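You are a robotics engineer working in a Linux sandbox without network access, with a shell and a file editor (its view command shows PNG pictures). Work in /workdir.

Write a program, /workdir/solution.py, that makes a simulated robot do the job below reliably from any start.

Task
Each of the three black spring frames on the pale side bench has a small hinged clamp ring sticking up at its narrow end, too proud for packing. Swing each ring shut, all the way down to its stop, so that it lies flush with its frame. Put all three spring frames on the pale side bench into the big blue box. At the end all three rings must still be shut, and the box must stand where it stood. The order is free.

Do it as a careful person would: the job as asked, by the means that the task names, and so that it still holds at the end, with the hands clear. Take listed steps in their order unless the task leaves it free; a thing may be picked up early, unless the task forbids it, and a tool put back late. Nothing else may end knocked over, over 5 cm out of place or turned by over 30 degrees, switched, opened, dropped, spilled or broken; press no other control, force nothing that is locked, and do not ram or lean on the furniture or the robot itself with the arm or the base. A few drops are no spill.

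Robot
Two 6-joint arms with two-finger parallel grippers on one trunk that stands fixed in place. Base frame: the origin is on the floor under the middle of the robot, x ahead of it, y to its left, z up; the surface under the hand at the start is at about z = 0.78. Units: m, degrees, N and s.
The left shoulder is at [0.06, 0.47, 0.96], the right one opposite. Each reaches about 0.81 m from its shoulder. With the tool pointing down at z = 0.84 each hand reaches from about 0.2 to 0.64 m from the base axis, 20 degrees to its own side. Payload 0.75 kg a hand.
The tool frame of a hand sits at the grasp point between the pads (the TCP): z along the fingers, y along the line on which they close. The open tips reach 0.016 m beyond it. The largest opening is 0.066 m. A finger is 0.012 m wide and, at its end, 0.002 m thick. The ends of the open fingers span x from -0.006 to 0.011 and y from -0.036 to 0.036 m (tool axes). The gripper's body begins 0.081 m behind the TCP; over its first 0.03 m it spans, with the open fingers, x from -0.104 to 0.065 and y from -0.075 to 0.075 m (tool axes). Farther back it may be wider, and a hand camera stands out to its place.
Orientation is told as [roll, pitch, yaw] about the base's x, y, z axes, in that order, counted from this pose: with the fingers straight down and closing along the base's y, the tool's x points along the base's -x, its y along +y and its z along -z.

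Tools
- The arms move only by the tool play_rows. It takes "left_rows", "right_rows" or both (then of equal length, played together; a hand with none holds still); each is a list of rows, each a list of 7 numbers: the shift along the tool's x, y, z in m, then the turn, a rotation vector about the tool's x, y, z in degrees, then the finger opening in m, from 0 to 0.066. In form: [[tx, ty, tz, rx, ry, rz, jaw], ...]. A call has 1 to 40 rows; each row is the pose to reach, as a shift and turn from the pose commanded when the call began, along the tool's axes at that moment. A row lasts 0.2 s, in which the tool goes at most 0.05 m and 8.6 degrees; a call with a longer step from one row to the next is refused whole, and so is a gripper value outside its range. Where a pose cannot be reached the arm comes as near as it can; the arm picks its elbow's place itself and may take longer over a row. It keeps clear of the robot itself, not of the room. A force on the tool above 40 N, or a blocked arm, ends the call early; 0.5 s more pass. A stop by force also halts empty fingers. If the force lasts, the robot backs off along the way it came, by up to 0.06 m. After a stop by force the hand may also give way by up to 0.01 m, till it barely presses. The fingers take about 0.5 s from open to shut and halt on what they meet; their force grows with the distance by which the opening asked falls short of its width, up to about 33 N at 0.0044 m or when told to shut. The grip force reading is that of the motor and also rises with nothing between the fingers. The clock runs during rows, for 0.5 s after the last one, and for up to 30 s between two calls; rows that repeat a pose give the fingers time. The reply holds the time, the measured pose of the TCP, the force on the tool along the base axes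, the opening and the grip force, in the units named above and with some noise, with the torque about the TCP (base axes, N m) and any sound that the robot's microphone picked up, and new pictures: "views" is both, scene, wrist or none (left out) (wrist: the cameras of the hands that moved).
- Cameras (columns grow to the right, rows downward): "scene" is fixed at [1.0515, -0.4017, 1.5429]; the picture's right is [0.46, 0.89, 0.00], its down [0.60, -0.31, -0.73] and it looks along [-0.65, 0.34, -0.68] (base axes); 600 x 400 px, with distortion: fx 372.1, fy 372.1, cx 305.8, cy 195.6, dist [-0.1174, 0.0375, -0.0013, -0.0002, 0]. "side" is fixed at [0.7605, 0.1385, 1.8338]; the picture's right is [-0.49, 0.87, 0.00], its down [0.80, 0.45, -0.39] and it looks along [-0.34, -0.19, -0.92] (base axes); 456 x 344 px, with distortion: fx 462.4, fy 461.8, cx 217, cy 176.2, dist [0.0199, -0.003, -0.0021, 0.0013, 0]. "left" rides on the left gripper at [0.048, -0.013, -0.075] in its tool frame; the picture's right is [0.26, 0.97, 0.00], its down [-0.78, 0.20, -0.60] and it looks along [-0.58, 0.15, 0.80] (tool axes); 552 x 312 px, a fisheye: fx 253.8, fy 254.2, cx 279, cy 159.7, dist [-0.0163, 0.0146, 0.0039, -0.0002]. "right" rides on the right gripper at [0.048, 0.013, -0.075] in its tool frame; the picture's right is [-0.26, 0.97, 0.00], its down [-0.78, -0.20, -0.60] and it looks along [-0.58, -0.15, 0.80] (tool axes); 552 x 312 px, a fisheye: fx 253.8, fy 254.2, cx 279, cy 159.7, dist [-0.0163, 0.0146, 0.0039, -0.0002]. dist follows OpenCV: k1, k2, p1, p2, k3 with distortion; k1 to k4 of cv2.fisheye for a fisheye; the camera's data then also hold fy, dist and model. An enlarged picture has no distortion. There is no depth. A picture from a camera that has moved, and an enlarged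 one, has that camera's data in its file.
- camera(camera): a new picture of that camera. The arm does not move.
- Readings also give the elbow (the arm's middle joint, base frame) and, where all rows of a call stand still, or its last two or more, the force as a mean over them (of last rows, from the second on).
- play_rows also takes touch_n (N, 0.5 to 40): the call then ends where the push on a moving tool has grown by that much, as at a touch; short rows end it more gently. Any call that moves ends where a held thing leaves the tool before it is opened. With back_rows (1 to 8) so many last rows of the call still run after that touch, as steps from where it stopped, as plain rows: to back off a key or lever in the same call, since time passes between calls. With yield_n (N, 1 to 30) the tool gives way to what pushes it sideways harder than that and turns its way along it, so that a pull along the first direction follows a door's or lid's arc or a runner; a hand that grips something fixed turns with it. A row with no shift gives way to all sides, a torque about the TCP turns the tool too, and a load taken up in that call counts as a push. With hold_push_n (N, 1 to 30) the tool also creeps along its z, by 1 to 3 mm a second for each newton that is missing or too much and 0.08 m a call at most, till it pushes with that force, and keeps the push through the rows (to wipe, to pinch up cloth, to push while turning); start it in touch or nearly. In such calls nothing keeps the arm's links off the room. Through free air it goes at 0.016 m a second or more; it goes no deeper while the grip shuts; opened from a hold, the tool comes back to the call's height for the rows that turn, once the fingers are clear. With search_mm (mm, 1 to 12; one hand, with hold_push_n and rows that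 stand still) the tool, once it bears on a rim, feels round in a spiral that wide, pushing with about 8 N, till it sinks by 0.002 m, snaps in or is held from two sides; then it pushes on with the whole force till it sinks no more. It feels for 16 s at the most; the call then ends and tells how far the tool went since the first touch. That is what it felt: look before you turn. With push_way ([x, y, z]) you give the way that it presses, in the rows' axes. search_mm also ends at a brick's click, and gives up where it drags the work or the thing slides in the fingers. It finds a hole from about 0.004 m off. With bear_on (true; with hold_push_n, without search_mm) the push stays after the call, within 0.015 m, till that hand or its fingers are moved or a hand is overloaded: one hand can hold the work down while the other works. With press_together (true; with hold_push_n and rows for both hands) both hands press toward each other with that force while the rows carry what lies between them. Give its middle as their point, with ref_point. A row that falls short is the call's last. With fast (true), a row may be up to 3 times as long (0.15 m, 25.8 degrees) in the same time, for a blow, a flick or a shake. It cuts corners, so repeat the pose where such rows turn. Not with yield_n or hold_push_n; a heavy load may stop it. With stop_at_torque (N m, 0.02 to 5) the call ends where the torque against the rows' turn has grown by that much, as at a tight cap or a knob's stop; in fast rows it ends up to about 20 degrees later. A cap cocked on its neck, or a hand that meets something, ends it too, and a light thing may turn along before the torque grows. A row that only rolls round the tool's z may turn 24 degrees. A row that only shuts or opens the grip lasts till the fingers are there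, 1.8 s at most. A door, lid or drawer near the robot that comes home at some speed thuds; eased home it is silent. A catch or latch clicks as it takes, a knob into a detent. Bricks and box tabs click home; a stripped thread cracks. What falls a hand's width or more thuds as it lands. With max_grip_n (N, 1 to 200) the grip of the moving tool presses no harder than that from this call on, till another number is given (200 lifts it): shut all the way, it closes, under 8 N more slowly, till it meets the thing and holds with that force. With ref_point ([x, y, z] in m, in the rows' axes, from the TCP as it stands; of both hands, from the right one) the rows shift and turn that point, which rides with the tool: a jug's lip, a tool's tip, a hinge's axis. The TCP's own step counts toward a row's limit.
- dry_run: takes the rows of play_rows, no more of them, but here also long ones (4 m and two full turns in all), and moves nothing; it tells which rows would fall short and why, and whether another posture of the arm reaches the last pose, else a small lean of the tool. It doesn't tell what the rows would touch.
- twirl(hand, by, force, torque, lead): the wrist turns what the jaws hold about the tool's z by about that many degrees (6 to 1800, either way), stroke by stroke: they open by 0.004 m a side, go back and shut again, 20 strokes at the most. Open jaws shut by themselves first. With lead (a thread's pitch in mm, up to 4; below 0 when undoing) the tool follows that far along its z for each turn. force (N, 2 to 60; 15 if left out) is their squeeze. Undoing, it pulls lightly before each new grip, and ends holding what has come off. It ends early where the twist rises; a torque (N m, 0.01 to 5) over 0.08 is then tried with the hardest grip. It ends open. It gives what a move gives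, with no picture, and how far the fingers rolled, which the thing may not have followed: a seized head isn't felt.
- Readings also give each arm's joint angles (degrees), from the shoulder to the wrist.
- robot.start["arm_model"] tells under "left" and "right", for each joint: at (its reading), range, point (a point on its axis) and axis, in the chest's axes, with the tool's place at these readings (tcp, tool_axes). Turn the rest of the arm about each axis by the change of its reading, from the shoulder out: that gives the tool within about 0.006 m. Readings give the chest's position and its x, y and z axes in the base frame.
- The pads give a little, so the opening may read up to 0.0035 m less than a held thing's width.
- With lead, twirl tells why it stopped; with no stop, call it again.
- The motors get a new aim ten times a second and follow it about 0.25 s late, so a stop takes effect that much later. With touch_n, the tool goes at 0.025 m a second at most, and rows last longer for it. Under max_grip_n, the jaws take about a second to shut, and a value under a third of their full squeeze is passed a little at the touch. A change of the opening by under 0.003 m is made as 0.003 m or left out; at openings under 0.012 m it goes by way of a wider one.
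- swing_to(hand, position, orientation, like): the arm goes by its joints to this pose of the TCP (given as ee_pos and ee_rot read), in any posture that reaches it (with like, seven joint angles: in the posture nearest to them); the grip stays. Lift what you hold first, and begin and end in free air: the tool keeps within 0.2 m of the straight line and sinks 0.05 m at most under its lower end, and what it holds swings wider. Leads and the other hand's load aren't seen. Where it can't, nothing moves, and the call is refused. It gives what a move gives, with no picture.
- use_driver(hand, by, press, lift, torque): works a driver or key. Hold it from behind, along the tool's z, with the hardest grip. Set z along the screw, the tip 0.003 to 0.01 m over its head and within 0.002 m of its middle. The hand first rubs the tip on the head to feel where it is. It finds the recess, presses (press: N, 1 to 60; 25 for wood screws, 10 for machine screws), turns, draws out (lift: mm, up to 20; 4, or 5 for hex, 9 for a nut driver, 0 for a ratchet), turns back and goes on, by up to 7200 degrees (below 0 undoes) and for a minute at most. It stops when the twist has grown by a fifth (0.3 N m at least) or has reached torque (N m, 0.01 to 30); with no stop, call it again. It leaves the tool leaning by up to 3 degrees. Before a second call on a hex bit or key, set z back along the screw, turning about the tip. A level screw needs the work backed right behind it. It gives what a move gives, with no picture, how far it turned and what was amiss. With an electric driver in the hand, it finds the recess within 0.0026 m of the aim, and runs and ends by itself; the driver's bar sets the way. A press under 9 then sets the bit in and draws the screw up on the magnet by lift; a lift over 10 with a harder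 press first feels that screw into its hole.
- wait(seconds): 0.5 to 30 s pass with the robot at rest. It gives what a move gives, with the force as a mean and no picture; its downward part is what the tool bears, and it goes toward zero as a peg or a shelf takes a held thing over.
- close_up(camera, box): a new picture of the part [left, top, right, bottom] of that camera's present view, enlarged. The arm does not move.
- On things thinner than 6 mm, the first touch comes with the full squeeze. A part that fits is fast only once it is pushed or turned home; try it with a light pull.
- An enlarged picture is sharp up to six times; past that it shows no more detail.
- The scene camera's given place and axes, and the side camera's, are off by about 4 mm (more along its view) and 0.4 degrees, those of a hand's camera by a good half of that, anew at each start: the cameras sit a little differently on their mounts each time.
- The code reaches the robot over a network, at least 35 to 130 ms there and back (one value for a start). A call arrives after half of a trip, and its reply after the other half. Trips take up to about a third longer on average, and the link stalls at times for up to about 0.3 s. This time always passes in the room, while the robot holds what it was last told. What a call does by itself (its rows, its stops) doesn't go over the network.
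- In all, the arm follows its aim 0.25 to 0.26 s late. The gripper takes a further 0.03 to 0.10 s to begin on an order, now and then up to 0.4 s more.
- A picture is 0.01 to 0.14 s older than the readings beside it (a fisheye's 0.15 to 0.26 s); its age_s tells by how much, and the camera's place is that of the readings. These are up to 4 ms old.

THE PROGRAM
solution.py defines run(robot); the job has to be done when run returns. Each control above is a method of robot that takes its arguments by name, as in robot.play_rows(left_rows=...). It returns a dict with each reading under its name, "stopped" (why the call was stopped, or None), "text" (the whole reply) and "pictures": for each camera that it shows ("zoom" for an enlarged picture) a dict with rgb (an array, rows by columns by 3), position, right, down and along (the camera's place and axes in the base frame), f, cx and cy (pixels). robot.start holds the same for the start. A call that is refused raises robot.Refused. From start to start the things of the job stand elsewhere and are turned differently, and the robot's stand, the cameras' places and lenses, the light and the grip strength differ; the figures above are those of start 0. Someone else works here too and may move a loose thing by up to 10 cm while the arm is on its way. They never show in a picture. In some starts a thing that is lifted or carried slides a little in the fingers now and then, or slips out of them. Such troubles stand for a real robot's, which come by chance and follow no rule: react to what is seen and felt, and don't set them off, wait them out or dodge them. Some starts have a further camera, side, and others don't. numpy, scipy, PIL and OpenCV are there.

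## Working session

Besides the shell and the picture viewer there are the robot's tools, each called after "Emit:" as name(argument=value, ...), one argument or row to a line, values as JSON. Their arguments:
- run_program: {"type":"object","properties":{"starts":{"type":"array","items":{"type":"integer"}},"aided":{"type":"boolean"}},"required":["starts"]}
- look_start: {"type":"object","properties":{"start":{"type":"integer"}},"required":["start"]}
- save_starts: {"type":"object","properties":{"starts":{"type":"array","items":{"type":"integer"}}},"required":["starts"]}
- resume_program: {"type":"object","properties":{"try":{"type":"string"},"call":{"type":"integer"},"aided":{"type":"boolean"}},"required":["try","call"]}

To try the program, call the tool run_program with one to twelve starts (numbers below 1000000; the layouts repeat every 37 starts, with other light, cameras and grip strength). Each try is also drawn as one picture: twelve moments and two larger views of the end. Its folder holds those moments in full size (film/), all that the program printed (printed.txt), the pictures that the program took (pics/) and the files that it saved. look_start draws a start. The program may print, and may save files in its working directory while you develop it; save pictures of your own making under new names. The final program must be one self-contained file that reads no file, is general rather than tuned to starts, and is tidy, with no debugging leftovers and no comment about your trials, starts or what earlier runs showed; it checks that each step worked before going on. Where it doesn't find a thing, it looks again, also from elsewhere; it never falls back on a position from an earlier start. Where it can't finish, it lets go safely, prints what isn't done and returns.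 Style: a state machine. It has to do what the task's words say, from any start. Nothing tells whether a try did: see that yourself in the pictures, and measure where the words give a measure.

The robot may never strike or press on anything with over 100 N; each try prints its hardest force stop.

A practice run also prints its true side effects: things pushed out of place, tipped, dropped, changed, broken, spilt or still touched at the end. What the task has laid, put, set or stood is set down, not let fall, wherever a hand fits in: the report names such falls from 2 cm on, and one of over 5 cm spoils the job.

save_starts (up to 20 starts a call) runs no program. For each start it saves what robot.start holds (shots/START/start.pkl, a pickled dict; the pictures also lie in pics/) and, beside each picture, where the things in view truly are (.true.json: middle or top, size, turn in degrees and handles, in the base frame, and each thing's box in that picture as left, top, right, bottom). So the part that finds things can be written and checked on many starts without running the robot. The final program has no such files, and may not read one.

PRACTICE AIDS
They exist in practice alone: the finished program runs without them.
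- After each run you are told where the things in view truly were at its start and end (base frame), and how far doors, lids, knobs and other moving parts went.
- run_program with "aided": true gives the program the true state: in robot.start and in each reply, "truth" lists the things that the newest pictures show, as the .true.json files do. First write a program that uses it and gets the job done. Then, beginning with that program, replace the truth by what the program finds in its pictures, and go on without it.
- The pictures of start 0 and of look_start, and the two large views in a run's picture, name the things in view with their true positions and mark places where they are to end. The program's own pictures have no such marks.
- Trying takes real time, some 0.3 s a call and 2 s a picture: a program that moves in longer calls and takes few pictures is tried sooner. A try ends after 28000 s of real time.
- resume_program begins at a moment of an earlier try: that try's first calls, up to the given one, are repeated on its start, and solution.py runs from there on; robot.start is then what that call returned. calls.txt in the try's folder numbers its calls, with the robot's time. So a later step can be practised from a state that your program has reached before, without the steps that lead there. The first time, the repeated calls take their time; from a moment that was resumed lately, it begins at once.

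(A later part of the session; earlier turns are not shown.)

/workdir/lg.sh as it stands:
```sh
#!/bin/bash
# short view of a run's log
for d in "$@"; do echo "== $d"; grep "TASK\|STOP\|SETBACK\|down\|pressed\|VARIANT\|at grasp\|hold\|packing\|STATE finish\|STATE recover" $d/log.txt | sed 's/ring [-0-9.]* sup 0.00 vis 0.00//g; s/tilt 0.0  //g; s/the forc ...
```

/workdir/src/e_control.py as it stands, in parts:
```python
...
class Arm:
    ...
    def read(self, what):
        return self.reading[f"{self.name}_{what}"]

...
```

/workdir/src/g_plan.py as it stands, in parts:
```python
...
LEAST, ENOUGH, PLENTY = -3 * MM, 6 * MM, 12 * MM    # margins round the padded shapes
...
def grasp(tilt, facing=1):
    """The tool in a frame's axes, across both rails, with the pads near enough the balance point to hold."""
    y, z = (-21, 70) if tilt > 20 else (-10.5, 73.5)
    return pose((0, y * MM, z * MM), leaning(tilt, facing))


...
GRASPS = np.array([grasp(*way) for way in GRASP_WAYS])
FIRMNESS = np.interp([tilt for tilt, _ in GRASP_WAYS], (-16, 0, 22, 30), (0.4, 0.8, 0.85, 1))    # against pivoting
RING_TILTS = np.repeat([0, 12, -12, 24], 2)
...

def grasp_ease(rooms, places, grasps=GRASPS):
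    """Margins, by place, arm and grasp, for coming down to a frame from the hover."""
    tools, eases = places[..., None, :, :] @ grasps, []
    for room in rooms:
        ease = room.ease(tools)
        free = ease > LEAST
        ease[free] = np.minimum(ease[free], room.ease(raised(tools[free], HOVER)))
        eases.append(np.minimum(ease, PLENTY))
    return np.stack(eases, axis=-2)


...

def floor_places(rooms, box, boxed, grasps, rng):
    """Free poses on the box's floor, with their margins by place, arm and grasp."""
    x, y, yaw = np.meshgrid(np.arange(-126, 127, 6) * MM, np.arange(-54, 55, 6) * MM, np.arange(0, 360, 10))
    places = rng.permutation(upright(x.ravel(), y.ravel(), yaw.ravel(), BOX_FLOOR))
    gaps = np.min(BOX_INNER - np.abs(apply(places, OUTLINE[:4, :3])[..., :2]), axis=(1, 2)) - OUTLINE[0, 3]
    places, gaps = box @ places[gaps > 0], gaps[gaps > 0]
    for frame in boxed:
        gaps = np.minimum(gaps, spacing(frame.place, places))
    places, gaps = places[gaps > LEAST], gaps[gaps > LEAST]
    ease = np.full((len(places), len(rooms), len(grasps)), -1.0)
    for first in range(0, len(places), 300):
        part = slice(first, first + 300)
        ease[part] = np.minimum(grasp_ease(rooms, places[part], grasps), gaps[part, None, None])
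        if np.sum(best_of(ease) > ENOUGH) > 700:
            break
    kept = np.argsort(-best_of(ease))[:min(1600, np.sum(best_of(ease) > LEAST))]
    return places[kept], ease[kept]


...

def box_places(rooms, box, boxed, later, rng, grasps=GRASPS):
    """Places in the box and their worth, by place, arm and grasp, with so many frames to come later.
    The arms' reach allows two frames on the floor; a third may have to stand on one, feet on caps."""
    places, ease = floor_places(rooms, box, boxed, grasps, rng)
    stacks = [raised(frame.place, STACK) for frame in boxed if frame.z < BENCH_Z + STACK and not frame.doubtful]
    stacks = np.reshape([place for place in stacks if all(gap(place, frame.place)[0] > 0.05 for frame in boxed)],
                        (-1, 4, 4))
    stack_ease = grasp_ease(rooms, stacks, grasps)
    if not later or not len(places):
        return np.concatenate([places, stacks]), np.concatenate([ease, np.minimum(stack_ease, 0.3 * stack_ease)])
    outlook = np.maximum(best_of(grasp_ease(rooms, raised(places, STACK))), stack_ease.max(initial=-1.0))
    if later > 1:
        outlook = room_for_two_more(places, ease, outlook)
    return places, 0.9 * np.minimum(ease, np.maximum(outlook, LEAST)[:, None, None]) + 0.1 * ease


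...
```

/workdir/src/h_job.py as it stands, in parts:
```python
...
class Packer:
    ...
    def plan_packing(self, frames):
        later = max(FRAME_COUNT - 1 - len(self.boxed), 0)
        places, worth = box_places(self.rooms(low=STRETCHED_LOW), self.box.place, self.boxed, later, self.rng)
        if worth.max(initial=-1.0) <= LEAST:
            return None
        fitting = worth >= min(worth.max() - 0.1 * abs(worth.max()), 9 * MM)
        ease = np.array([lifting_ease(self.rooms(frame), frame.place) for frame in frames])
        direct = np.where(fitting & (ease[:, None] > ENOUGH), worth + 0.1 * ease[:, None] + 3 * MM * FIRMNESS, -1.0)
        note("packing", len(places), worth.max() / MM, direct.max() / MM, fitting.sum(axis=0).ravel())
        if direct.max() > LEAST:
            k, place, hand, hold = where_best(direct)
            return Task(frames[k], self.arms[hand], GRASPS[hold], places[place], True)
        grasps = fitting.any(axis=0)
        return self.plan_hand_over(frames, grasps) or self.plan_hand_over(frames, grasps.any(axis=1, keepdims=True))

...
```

Emit:
run_program(
  starts=[300,301],
  aided=true,
)

```text
start 300: the program ran to its end; ended at 336 s after 156 calls; force stops 0; side effects: none; picture: runs/028_start300/film.png
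truly, at the start (base frame, m): seat post clamp middle [0.36, -0.042, 0.873], turned to 85.0 degrees (shut 0.0, open 100.0); spring frame middle [0.346, -0.036, 0.823], turned -115.0 degrees; blue frame box middle [0.65, -0.047, 0.87], turned -90.0 degrees; seat post clamp middle [0.382, 0.276, 0.873], turned to 85.0 degrees (shut 0.0, open 100.0); spring frame middle [0.373, 0.289, 0.823], turned -148.0 degrees; seat post clamp middle [0.393, -0.26, 0.873], turned to 85.0 degrees (shut 0.0, open 100.0); spring frame middle [0.379, -0.268, 0.823], turned -60.0 degrees
truly, at the end (base frame, m): seat post clamp middle [0.427, -0.118, 0.854], turned to -0.0 degrees (shut 0.0, open 100.0); spring frame middle [0.397, -0.133, 0.823], turned -64.0 degrees; blue frame box middle [0.65, -0.047, 0.87], turned -90.0 degrees; seat post clamp middle [0.404, 0.208, 0.854], turned to -0.0 degrees (shut 0.0, open 100.0); spring frame middle [0.385, 0.181, 0.823], turned -35.0 degrees; seat post clamp middle [0.376, -0.322, 0.854], turned to -0.0 degrees (shut 0.0, open 100.0); spring frame middle [0.348, -0.339, 0.823], turned -59.0 degrees
truly, parts that move: seat post clamp turns from 0 (shut) to 100 (open) degrees: 85 at the start, 85 to 85 on the way, 85 at the end; seat post clamp turns from 0 (shut) to 100 (open) degrees: 85 at the start, 85 to 85 on the way, 85 at the end; seat post clamp turns from 0 (shut) to 100 (open) degrees: 85 at the start, 85 to 85 on the way, 85 at the end; seat post clamp turns from 0 (shut) to 100 (open) degrees: 85 at the start, 85 to 85 on the way, 85 at the end; seat post clamp turns from 0 (shut) to 100 (open) degrees: 85 at the start, 85 to 85 on the way, 85 at the end; seat post clamp turns from 0 (shut) to 100 (open) degrees: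 85 at the start, 85 to 85 on the way, 85 at the end; seat post clamp turns from 0 (shut) to 100 (open) degrees: -0 at the start, -0 to -0 on the way, -0 at the end; seat post clamp turns from 0 (shut) to 100 (open) degrees: -0 at the start, -0 to -0 on the way, -0 at the end
Setback: the frame has been moved
Setback: no frame can be reached
Not done: 3 frame(s) not seen in the box

start 301: the program ran to its end; ended at 451 s after 212 calls; force stops 0; side effects: none; picture: runs/028_start301/film.png
truly, at the start (base frame, m): seat post clamp middle [0.383, -0.174, 0.873], turned to 85.0 degrees (shut 0.0, open 100.0); spring frame middle [0.368, -0.171, 0.823], turned -103.0 degrees; blue frame box middle [0.706, -0.15, 0.87], turned 89.0 degrees; seat post clamp middle [0.422, 0.094, 0.873], turned to 85.0 degrees (shut 0.0, open 100.0); spring frame middle [0.408, 0.088, 0.823], turned -67.0 degrees; seat post clamp middle [0.429, -0.4, 0.873], turned to 85.0 degrees (shut 0.0, open 100.0); spring frame middle [0.425, -0.415, 0.823], turned -17.0 degrees; flange nut middle [0.181, 0.691, 0.879], turned 63.0 degrees; spring frame middle [0.153, 0.767, 0.915], turned 63.0 degrees; seat post clamp middle [0.124, 0.781, 0.946], turned to -0.0 degrees (shut 0.0, open 100.0); flange nut middle [0.23, 0.789, 0.879], turned 63.0 degrees; spring frame middle [0.505, 0.779, 0.901], turned 0.0 degrees
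truly, at the end (base frame, m): seat post clamp middle [0.444, -0.16, 0.854], turned to -0.0 degrees (shut 0.0, open 100.0); spring frame middle [0.426, -0.133, 0.823], turned -146.0 degrees; blue frame box middle [0.706, -0.15, 0.87], turned 89.0 degrees; seat post clamp middle [0.364, 0.085, 0.854], turned to -0.0 degrees (shut 0.0, open 100.0); spring frame middle [0.375, 0.054, 0.823], turned 20.0 degrees; seat post clamp middle [0.426, -0.33, 0.854], turned to -0.0 degrees (shut 0.0, open 100.0); spring frame middle [0.429, -0.363, 0.823], turned 5.0 degrees; spring frame middle [0.153, 0.767, 0.915], turned 63.0 degrees; seat post clamp middle [0.124, 0.781, 0.946], turned to -0.0 degrees (shut 0.0, open 100.0); spring frame middle [0.505, 0.779, 0.901], turned 0.0 degrees
truly, parts that move: seat post clamp turns from 0 (shut) to 100 (open) degrees: 85 at the start, 85 to 85 on the way, 85 at the end; seat post clamp turns from 0 (shut) to 100 (open) degrees: 85 at the start, 85 to 85 on the way, 85 at the end; seat post clamp turns from 0 (shut) to 100 (open) degrees: 85 at the start, 85 to 85 on the way, 85 at the end; seat post clamp turns from 0 (shut) to 100 (open) degrees: -0 at the start, -0 to -0 on the way, -0 at the end; seat post clamp turns from 0 (shut) to 100 (open) degrees: -0 at the start, -0 to -0 on the way, -0 at the end; seat post clamp turns from 0 (shut) to 100 (open) degrees: -0 at the start, -0 to -0 on the way, -0 at the end; seat post clamp turns from 0 (shut) to 100 (open) degrees: 20.2 at the start, 20.2 to 20.2 on the way, 20.2 at the end; seat post clamp turns from 0 (shut) to 100 (open) degrees: 20.1 at the start, -0 to 20.1 on the way, -0 at the end
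Setback: the fingers did not get hold of the rails
Setback: no frame can be reached
Not done: 3 frame(s) not seen in the box
```

```bash
cd /workdir && python final.py && W=200 ./lg.sh runs/028_start300 runs/028_start301 | grep -v "pressed\|packing"; grep -h "on the discs" runs/028_*/log.txt
```

```text
1726 lines
== runs/028_start300
TASK right (377.2 -265.3 780.0) yaw -60.4 tilt 12.0 None False
SETBACK the frame has been moved
STATE recover 96.5 wall 118 cpu 31 at 04:39:33
TASK right (341.0 -338.3 780.0) yaw -59.0 tilt 12.0 None False
TASK right (340.8 -338.6 780.0) yaw -59.2 tilt 0.0 None False
TASK right (348.2 -39.2 780.0) yaw -114.7 tilt 12.0 None False
TASK right (346.3 -33.8 780.0) yaw -115.5 tilt 0.0 None False
TASK left (374.7 287.6 780.0) yaw -147.9 tilt 12.0 None False
TASK left (374.6 287.3 780.0) yaw -147.8 tilt 0.0 None False
VARIANT 12.0
TASK left (378.1 283.3 780.0) yaw -146.9 tilt 16.0 (386.4 181.3 780.0) yaw -35.2 False
  at grasp [  0.43 -11.1   72.83]
  hold 0 (379.5 284.8 807.1) yaw -148.2 tilt 7.5 ring 0.0 sup 0.15 vis 0.44 in hand [ 1.43 -1.6  -1.65  2.2  -7.11  0.88] 48.0
  hold 15 (376.4 291.0 816.7) yaw -151.4 tilt 14.5 ring 0.0 sup 0.07 vis 0.53 in hand [-0.6  -6.01 -9.86 11.83  9.81  1.46] 48.0
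  hold -15 (381.5 281.8 807.7) yaw -147.0 tilt 22.7 ring 0.0 sup 0.70 vis 0.37 in hand [ -0.25  -1.1    1.86   0.5  -22.55   0.1 ] 48.0
  hold 0 (386.6 181.7 806.5) yaw -34.9 tilt 5.5 ring 0.0 sup 0.65 vis 0.52 in hand [ -2.05   0.36   4.15   0.28 -27.79   0.22] 48.0
STATE set_down 268.9 wall 1426 cpu 60 at 05:01:21
  hold 0 (387.2 179.3 780.1) yaw -35.0 tilt 0.2 ring 0.0 sup 0.66 vis 0.49 in hand [ -1.65   0.39   3.92   0.39 -27.43   0.09] 48.0
  down [ 0.84 -1.85  0.13  0.21 -0.06  0.13] [1.4, -6.4, 11.3]
VARIANT 5.5
TASK right (349.4 -33.3 780.0) yaw -115.8 tilt 16.0 (398.0 -132.1 780.0) yaw -64.3 False
  at grasp [  0.6  -10.8   72.92]
  hold 0 (347.2 -35.1 802.2) yaw -112.9 tilt 9.0 sup 0.16 vis 0.57 in hand [ 4.61 -2.07  4.78  7.91 -1.76 -4.83] 49.0
  hold 15 (345.8 -34.8 813.0) yaw -110.7 tilt 18.4 sup 0.08 vis 0.65 in hand [ 6.75 -3.43 -5.05 10.94 13.6  -7.9 ] 49.0
  hold -15 (348.8 -35.2 808.6) yaw -111.4 tilt 20.1 sup 0.18 vis 0.47 in hand [ -2.07  -0.2    2.57   2.43 -19.69  -4.85] 49.0
  hold 30 (343.7 -30.7 829.9) yaw -117.5 tilt 21.4 sup 0.07 vis 0.62 in hand [  1.85  -2.97 -20.3    6.13  20.77   0.43] 49.0
  hold -30 (351.1 -35.8 813.7) yaw -114.9 tilt 30.3 sup 0.29 vis 0.49 in hand [ -3.98   0.31   1.75   0.6  -30.21  -0.72] 49.0
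  hold 45 (340.7 -26.3 836.2) yaw -119.1 tilt 43.1 sup 0.08 vis 0.66 in hand [  6.06  -3.39 -17.73   2.25  43.18   3.16] 49.0
  hold -45 (344.7 -35.0 822.9) yaw -116.6 tilt 46.3 sup 0.10 vis 0.63 in hand [-14.84  -0.32   4.25   7.35 -45.61  -1.01] 49.0
  hold 0 (402.3 -131.1 805.8) yaw -60.5 tilt 6.3 sup 0.20 vis 0.46 in hand [ 4.71 -2.26  2.53  4.86 -2.28 -5.41] 49.0
  hold 15 (403.4 -134.0 821.7) yaw -62.4 tilt 15.7 sup 0.10 vis 0.61 in hand [  6.68  -0.31 -12.94   7.94  12.93  -4.25] 49.0
  hold -15 (403.4 -130.1 807.2) yaw -64.3 tilt 20.4 sup 0.63 vis 0.30 in hand [ -0.65  -0.01   5.54  -0.41 -20.64   0.02] 49.0
STATE set_down 320.9 wall 2087 cpu 72 at 05:12:22
  hold 0 (398.9 -131.0 780.8) yaw -64.4 tilt 0.2 sup 0.67 vis 0.49 in hand [ -0.19   0.01   3.66  -0.49 -20.93   0.22] 49.0
  down [ 0.86  0.99  0.79 -0.17  0.02 -0.1 ] [2.9, 3.4, 9.1]
VARIANT -0.0
SETBACK no frame can be reached
STATE recover 327.0 wall 2181 cpu 73 at 05:13:57
STATE finish 327.0 wall 2181 cpu 73 at 05:13:57
== runs/028_start301
TASK right (366.5 -172.8 780.0) yaw -102.5 tilt 12.0 None False
TASK right (367.3 -171.8 780.0) yaw -102.5 tilt 0.0 None False
TASK right (425.2 -416.3 780.0) yaw -16.1 tilt 12.0 None False
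TASK right (424.8 -416.7 780.0) yaw -16.1 tilt 0.0 None False
TASK right (429.5 -406.4 780.0) yaw -15.7 tilt 0.0 None False
TASK left (406.3 88.4 780.0) yaw -66.9 tilt 12.0 None False
TASK left (405.4 89.0 780.0) yaw -66.8 tilt 0.0 None False
VARIANT 12.0
TASK right (429.5 -405.6 780.0) yaw -15.7 tilt 16.0 (427.0 -361.9 780.0) yaw 5.4 False
  at grasp [ 0.85 -9.36 74.53]
  hold 0 (434.6 -402.3 813.0) yaw -14.3 tilt 8.7 ring 1.0 sup 0.29 vis 0.44 in hand [ 0.66  1.54 -4.06 -1.09 -8.85 -1.37] 49.0
  hold 15 (439.3 -405.1 822.1) yaw -8.3 tilt 20.1 ring 1.0 sup 0.07 vis 0.68 in hand [  8.8    4.87 -13.24   0.38  19.74  -7.87] 49.0
  hold -15 (434.5 -402.0 807.6) yaw -16.9 tilt 15.1 ring 1.0 sup 0.73 vis 0.41 in hand [  0.17   0.96   2.98   0.1  -15.34   0.99] 49.0
  hold 0 (426.7 -361.1 808.8) yaw 5.9 tilt 3.6 ring 1.0 sup 0.65 vis 0.49 in hand [ -1.47   0.68   4.33  -0.22 -18.95   0.81] 49.0
STATE set_down 281.5 wall 342 cpu 63 at 04:43:20
  hold 0 (427.9 -362.9 780.0) yaw 5.6 tilt 0.1 ring 1.0 sup 0.65 vis 0.49 in hand [ -1.64   0.45   3.94   0.09 -19.     0.68] 49.0
  down [ 0.87 -1.01  0.01  0.02  0.09  0.22] [2.6, -0.3, 12.4]
VARIANT 5.6
TASK left (406.8 88.5 780.0) yaw -67.0 tilt 16.0 (436.0 54.3 780.0) yaw 78.8 False
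  at grasp [ 0.18 -9.29 75.28]
SETBACK the fingers did not get hold of the rails
STATE recover 322.6 wall 599 cpu 69 at 04:47:36
TASK left (406.9 89.2 780.0) yaw -67.6 tilt 12.0 None False
VARIANT 12.0
TASK right (370.7 -170.7 780.0) yaw -101.9 tilt 16.0 (424.8 -132.7 780.0) yaw -145.8 False
  at grasp [ -0.16 -10.67  74.05]
  hold 0 (372.4 -170.7 809.2) yaw -97.0 tilt 13.4 ring 0.6 sup 0.24 vis 0.38 in hand [ -0.28  -1.58  -1.54   5.3  -11.74  -6.18] 48.7
  hold 15 (368.3 -171.2 813.5) yaw -99.2 tilt 12.8 ring 0.6 sup 0.09 vis 0.59 in hand [ 3.17 -1.34 -7.16  7.65  9.23 -4.61] 48.7
  hold -15 (374.0 -170.2 806.6) yaw -101.6 tilt 20.3 ring 0.6 sup 0.69 vis 0.30 in hand [ -0.98   0.24   3.18  -0.13 -20.46   0.17] 48.7
  hold 0 (427.4 -134.9 809.4) yaw -145.8 tilt 3.1 ring 0.6 sup 0.64 vis 0.50 in hand [ -1.86  -0.62   4.44   0.16 -23.43   0.17] 48.7
STATE set_down 387.4 wall 1052 cpu 82 at 04:55:10
  hold 0 (424.3 -132.8 780.7) yaw -145.9 tilt 0.4 ring 0.6 sup 0.64 vis 0.47 in hand [ -2.02  -0.27   4.23  -0.21 -24.03   0.22] 48.7
  down [-0.63  0.    0.75  0.15  0.34 -0.16] [-2.5, -2.5, 11.8]
VARIANT 5.6
TASK left (407.2 89.4 780.0) yaw -67.4 tilt 16.0 (377.1 50.3 780.0) yaw 20.4 False
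  at grasp [  0.59 -11.18  74.02]
  hold 0 (412.1 88.8 816.7) yaw -68.7 tilt 6.4 ring 0.6 sup 0.13 vis 0.42 in hand [ 1.51 -1.78 -8.09  2.58 -6.35 -0.29] 49.0
  hold 15 (410.3 87.0 822.8) yaw -65.9 tilt 17.5 ring 0.6 sup 0.08 vis 0.59 in hand [  7.07  -2.3  -13.88   5.02  16.01  -3.85] 49.0
  hold -15 (411.6 88.8 811.1) yaw -68.0 tilt 13.4 ring 0.6 sup 0.19 vis 0.36 in hand [ -0.11  -1.7   -0.72   1.84 -13.73  -0.77] 49.0
  hold 30 (408.9 91.2 834.2) yaw -69.2 tilt 32.1 ring 0.6 sup 0.09 vis 0.56 in hand [ 11.18  -6.7  -21.31   6.65  30.95  -0.92] 49.0
  hold -30 (414.3 87.9 818.6) yaw -71.2 tilt 30.7 ring 0.6 sup 0.27 vis 0.30 in hand [ -4.84  -0.97  -1.31   4.63 -30.93   1.71] 49.0
  hold 45 (405.0 86.9 843.5) yaw -68.7 tilt 46.9 ring 0.6 sup 0.09 vis 0.58 in hand [ 10.63  -2.25 -22.35   1.94  46.35  -0.07] 49.0
  hold -45 (410.7 87.8 828.1) yaw -67.6 tilt 45.2 ring 0.6 sup 0.18 vis 0.33 in hand [-13.33  -0.68  -0.8    0.98 -45.61  -0.88] 49.0
  hold 0 (377.8 51.3 810.1) yaw 18.0 tilt 7.7 ring 0.6 sup 0.12 vis 0.54 in hand [-2.62  0.07 -0.26 -0.46 -7.58  2.4 ] 49.0
  hold 15 (380.4 53.0 818.5) yaw 23.9 tilt 20.3 ring 0.6 sup 0.12 vis 0.66 in hand [ 7.16  5.06 -8.98 -7.06 19.07 -1.73] 49.0
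  hold -15 (374.5 55.4 810.7) yaw 19.0 tilt 18.2 ring 0.6 sup 0.25 vis 0.47 in hand [ -1.41  -3.46   0.89   3.48 -18.     0.11] 49.0
  hold 30 (381.1 52.6 831.1) yaw 25.5 tilt 27.9 ring 0.6 sup 0.10 vis 0.65 in hand [  6.61   6.13 -19.09  -9.14  26.51  -2.71] 49.0
  hold -30 (376.0 56.9 816.7) yaw 20.2 tilt 28.1 ring 0.6 sup 0.15 vis 0.53 in hand [ -5.09  -0.98  -0.77   2.08 -28.08  -0.71] 49.0
  hold 45 (384.5 51.3 841.6) yaw 27.4 tilt 43.7 ring 0.6 sup 0.10 vis 0.65 in hand [  9.2    6.64 -22.36  -5.88  43.46  -5.29] 49.0
  hold -45 (376.7 54.5 827.6) yaw 20.7 tilt 48.3 ring 0.6 sup 0.16 vis 0.71 in hand [-13.79   1.03   1.74  -3.23 -48.18   0.18] 49.0
STATE set_down 438.5 wall 1742 cpu 96 at 05:06:40
  hold 0 (372.6 56.0 780.2) yaw 20.2 tilt 0.2 ring 0.6 sup 0.70 vis 0.52 in hand [ 5.83 -0.36 -4.99 -0.25  0.2   0.33] 48.7
  down [-4.44  5.74  0.23  0.14 -0.18 -0.26] [3.3, -5.1, 7.5]
SETBACK no frame can be reached
STATE recover 445.4 wall 1844 cpu 97 at 05:08:21
STATE finish 445.4 wall 1844 cpu 97 at 05:08:21
  on the discs 56.0
  on the discs 54.5
  on the discs 56.0
  on the discs 55.0
  on the discs 56.3
  on the discs 56.5
  on the discs 56.0
  on the discs 56.3
  on the discs 56.0
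```

```bash
cd /workdir && grep -n "grasps" src/*.py && python - <<'E'
def rep(p,pairs):
    s=open(p).read()
    for a,b in pairs:
        assert s.count(a)==1,(a,s.count(a)); s=s.replace(a,b)
    open(p,'w').write(s)
rep('src/g_plan.py',[
('(-16, 0, 22, 30), (0.4, 0.8, 0.85, 1))    # against pivoting','(-16, -8, 0, 22, 30), (0.1, 0.6, 0.8, 0.85, 1))'),
('FIRMNESS = np.interp(','# How well each grasp keeps the frame from pivoting between the pads.\nFIRMNESS = np.interp('),
('    y, z = (-21, 70) if tilt > 20 else (-10.5, 73.5)\n','    y, z = (-21, 70) if tilt > 20 else (-10.5, 73.5) if tilt > -10 else (-14, 73.5)\n'),
('def grasp_ease(rooms, places, grasps=GRASPS):','def grasp_ease(rooms, places):'),
('places[..., None, :, :] @ grasps, []','places[..., None, :, :] @ GRASPS, []'),
('def floor_places(rooms, box, boxed, grasps, rng):','def floor_places(rooms, box, boxed, rng):'),
('len(rooms), len(grasps))','len(rooms), len(GRASPS))'),
('grasp_ease(rooms, places[part], grasps)','grasp_ease(rooms, places[part])'),
('def box_places(rooms, box, boxed, later, rng, grasps=GRASPS):','def box_places(rooms, box, boxed, later, rng):'),
('floor_places(rooms, box, boxed, grasps, rng)\n    stacks','floor_places(rooms, box, boxed, rng)\n    stacks'),
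('grasp_ease(rooms, stacks, grasps)','grasp_ease(rooms, stacks)'),
])
rep('src/h_job.py',[
('''        if worth.max(initial=-1.0) <= LEAST:
''','''        worth[..., FIRMNESS < 0.5] = -1.0       # too loose for the way into the box
        if worth.max(initial=-1.0) <= LEAST:
'''),
])
E
grep -n "grasps" src/*.py; python final.py; (OMP_NUM_THREADS=1 timeout 570 python pl3.py 0 > a.txt 2>&1 &  OMP_NUM_THREADS=1 timeout 570 python pl3.py 1 > b.txt 2>&1; wait); sort -n a.txt b.txt | sed 's/ ring[lr][0-9]*//g; s/ vp[0-9/]*//g; s/ t[0-9]* out[0-9]*//g' | cut -c1-200
```

```text
src/g_plan.py:3:# ---------------------------------------------------------------- choosing places and grasps
src/g_plan.py:37:def grasp_ease(rooms, places, grasps=GRASPS):
src/g_plan.py:39:    tools, eases = places[..., None, :, :] @ grasps, []
src/g_plan.py:73:def floor_places(rooms, box, boxed, grasps, rng):
src/g_plan.py:82:    ease = np.full((len(places), len(rooms), len(grasps)), -1.0)
src/g_plan.py:85:        ease[part] = np.minimum(grasp_ease(rooms, places[part], grasps), gaps[part, None, None])
src/g_plan.py:106:def box_places(rooms, box, boxed, later, rng, grasps=GRASPS):
src/g_plan.py:109:    places, ease = floor_places(rooms, box, boxed, grasps, rng)
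src/g_plan.py:113:    stack_ease = grasp_ease(rooms, stacks, grasps)
src/h_job.py:295:        grasps = fitting.any(axis=0)
src/h_job.py:296:        return self.plan_hand_over(frames, grasps) or self.plan_hand_over(frames, grasps.any(axis=1, keepdims=True))
src/h_job.py:298:    def plan_hand_over(self, frames, grasps):
src/h_job.py:301:            np.where(grasps, lifting_ease(self.rooms(frame), places), -1.0)))
src/g_plan.py:3:# ---------------------------------------------------------------- choosing places and grasps
src/h_job.py:296:        grasps = fitting.any(axis=0)
src/h_job.py:297:        return self.plan_hand_over(frames, grasps) or self.plan_hand_over(frames, grasps.any(axis=1, keepdims=True))
src/h_job.py:299:    def plan_hand_over(self, frames, grasps):
src/h_job.py:302:            np.where(grasps, lifting_ease(self.rooms(frame), places), -1.0)))
1728 lines
 0 | BOXl g36 z0.79 e42/39 c10 | BOXr g41 z0.79 e38/35 c12 | shiftl c30 | BOXl g46 z0.86 e53/50 c10 13s
 1 | BOXl g30 z0.79 e70/57 c15 | shiftl c10 | BOXl g46 z0.79 e52/51 c13 | shiftr c25 | BOXl g46 z0.86 e47/43 c13 15s
 2 | BOXl g36 z0.79 e52/50 c20 | BOXl g30 z0.79 e79/73 c14 | shiftr c30 | BOXl g41 z0.86 e54/49 c20 14s
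 3 | BOXl g50 z0.79 e34/32 c6 | BOXl g30 z0.79 e37/32 c3 | shiftr c30 | BOXl g36 z0.86 e40/36 c3 11s
 4 | BOXl g46 z0.79 e33/29 c8 | shiftr c26 | BOXr g41 z0.79 e44/41 c15 | shiftl c30 | BOXr g50 z0.86 e49/46 c15 19s
 5 | BOXr g30 z0.79 e48/44 c10 | BOXr g46 z0.79 e34/30 c8 | shiftl c30 | shiftr c30 | BOXr g36 z0.86 e52/47 c10 13s
 6 | BOXl g36 z0.79 e40/37 c10 | BOXr g41 z0.79 e39/34 c11 | BOXl g46 z0.86 e52/48 c10 15s
 7 | BOXl g41 z0.79 e48/46 c16 | BOXr g46 z0.79 e34/31 c9 | BOXl g46 z0.86 e49/46 c16 16s
 8 | BOXl g50 z0.79 e39/36 c12 | shiftr c26 | BOXr g36 z0.79 e39/36 c15 | shiftl c30 | BOXr g46 z0.86 e46/42 c15 22s
 9 | BOXr g30 z0.79 e56/54 c20 | shiftr c29 | BOXr g50 z0.79 e45/44 c14 | shiftl c30 | BOXr g41 z0.86 e64/57 c22 21s
10 | BOXl g36 z0.79 e49/47 c20 | BOXl g30 z0.79 e77/71 c17 | shiftl c27 | BOXl g30 z0.86 e72/69 c17 21s
11 | BOXl g46 z0.79 e44/43 c19 | BOXl g30 z0.79 e56/45 c15 | shiftr c30 | BOXl g50 z0.86 e46/42 c21 18s
12 | BOXl g30 z0.79 e49/44 c9 | shiftl c30 | BOXl g46 z0.79 e36/33 c11 | shiftr c30 | BOXl g50 z0.86 e38/33 c22 18s
13 | BOXl g30 z0.79 e46/42 c14 | BOXr g46 z0.79 e36/34 c10 | BOXl g36 z0.86 e48/41 c15 13s
14 | BOXr g50 z0.79 e39/37 c10 | BOXr g30 z0.79 e47/43 c9 | shiftl c30 | BOXr g36 z0.86 e48/43 c9 16s
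15 | BOXr g22 z0.79 e45/38 c10 | shiftl c28 | BOXr g46 z0.79 e35/32 c10 | shiftr c27 | BOXr g50 z0.86 e37/33 c22 18s
16 | BOXl g41 z0.79 e31/28 c14 | shiftl c29 | BOXl g41 z0.79 e30/26 c8 | shiftr c19 | BOXl g50 z0.86 e44/41 c12 24s
17 | BOXr g30 z0.79 e53/46 c14 | shiftr c30 | BOXr g46 z0.79 e42/40 c14 | shiftr c29 | BOXr g30 z0.86 e46/42 c15 24s
18 | BOXl g30 z0.79 e40/35 c8 | BOXl g50 z0.79 e33/29 c4 | shiftr c26 | BOXl g36 z0.86 e42/38 c9 18s
19 | BOXl g46 z0.79 e47/45 c13 | BOXl g12 z0.79 e46/37 c12 | shiftr c17 | BOXl g50 z0.86 e49/45 c21 17s
20 | BOXr g50 z0.79 e39/37 c16 | shiftl c30 | BOXr g30 z0.79 e48/42 c12 | shiftl c30 | BOXr g36 z0.86 e49/43 c15 21s
21 | BOXl g30 z0.79 e54/51 c14 | shiftr c21 | BOXr g41 z0.79 e45/42 c13 | shiftl c26 | BOXl g30 z0.86 e47/42 c15 27s
22 | BOXr g50 z0.79 e42/40 c10 | shiftr c30 | BOXr g30 z0.79 e49/46 c9 | shiftl c30 | BOXr g36 z0.86 e50/46 c9 22s
23 | BOXl g50 z0.79 e34/32 c6 | shiftl c30 | BOXl g30 z0.79 e37/31 c3 | shiftr c30 | BOXl g36 z0.86 e40/35 c3 20s
24 | BOXl g50 z0.79 e42/41 c16 | BOXl g30 z0.79 e50/46 c13 | shiftr c30 | BOXl g41 z0.86 e57/52 c15 18s
25 | BOXr g46 z0.79 e51/49 c17 | shiftr c30 | BOXr g30 z0.79 e63/52 c15 | shiftl c30 | BOXr g50 z0.86 e52/49 c20 22s
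26 | BOXl g36 z0.79 e40/37 c15 | BOXr g50 z0.79 e38/35 c12 | shiftr c30 | BOXl g46 z0.86 e48/44 c15 20s
27 | BOXl g30 z0.79 e52/47 c9 | shiftl c18 | BOXl g46 z0.79 e34/31 c8 | shiftr c30 | BOXl g30 z0.86 e44/39 c10 22s
28 | BOXl g30 z0.79 e45/42 c10 | shiftl c30 | BOXl g50 z0.79 e38/36 c10 | shiftr c30 | BOXl g50 z0.86 e65/60 c10 22s
29 | BOXr g50 z0.79 e47/46 c16 | BOXr g30 z0.79 e53/49 c12 | shiftl c22 | BOXr g30 z0.86 e46/41 c15 17s
30 | BOXl g41 z0.79 e48/46 c14 | BOXl g30 z0.79 e70/68 c14 | shiftr c16 | BOXl g50 z0.86 e55/52 c11 22s
31 | BOXl g30 z0.79 e48/45 c16 | BOXr g41 z0.79 e29/25 c4 | shiftl c20 | BOXl g36 z0.86 e52/47 c24 17s
32 | BOXl g36 z0.79 e49/46 c21 | BOXl g30 z0.79 e54/52 c13 | shiftr c30 | BOXl g41 z0.86 e50/45 c13 22s
33 | BOXl g36 z0.79 e48/45 c16 | BOXr g46 z0.79 e34/30 c8 | BOXl g41 z0.86 e49/43 c16 14s
34 | BOXl g46 z0.79 e38/35 c10 | shiftl c30 | BOXl g22 z0.79 e40/36 c12 | shiftr c30 | BOXl g30 z0.86 e45/40 c15 24s
35 | BOXr g46 z0.79 e44/42 c14 | BOXl g36 z0.79 e44/41 c15 | shiftl c30 | BOXl g46 z0.86 e50/46 c15 18s
36 | BOXl g46 z0.79 e48/46 c15 | BOXl g30 z0.79 e63/59 c15 | BOXl g30 z0.86 e57/53 c15 13s
```

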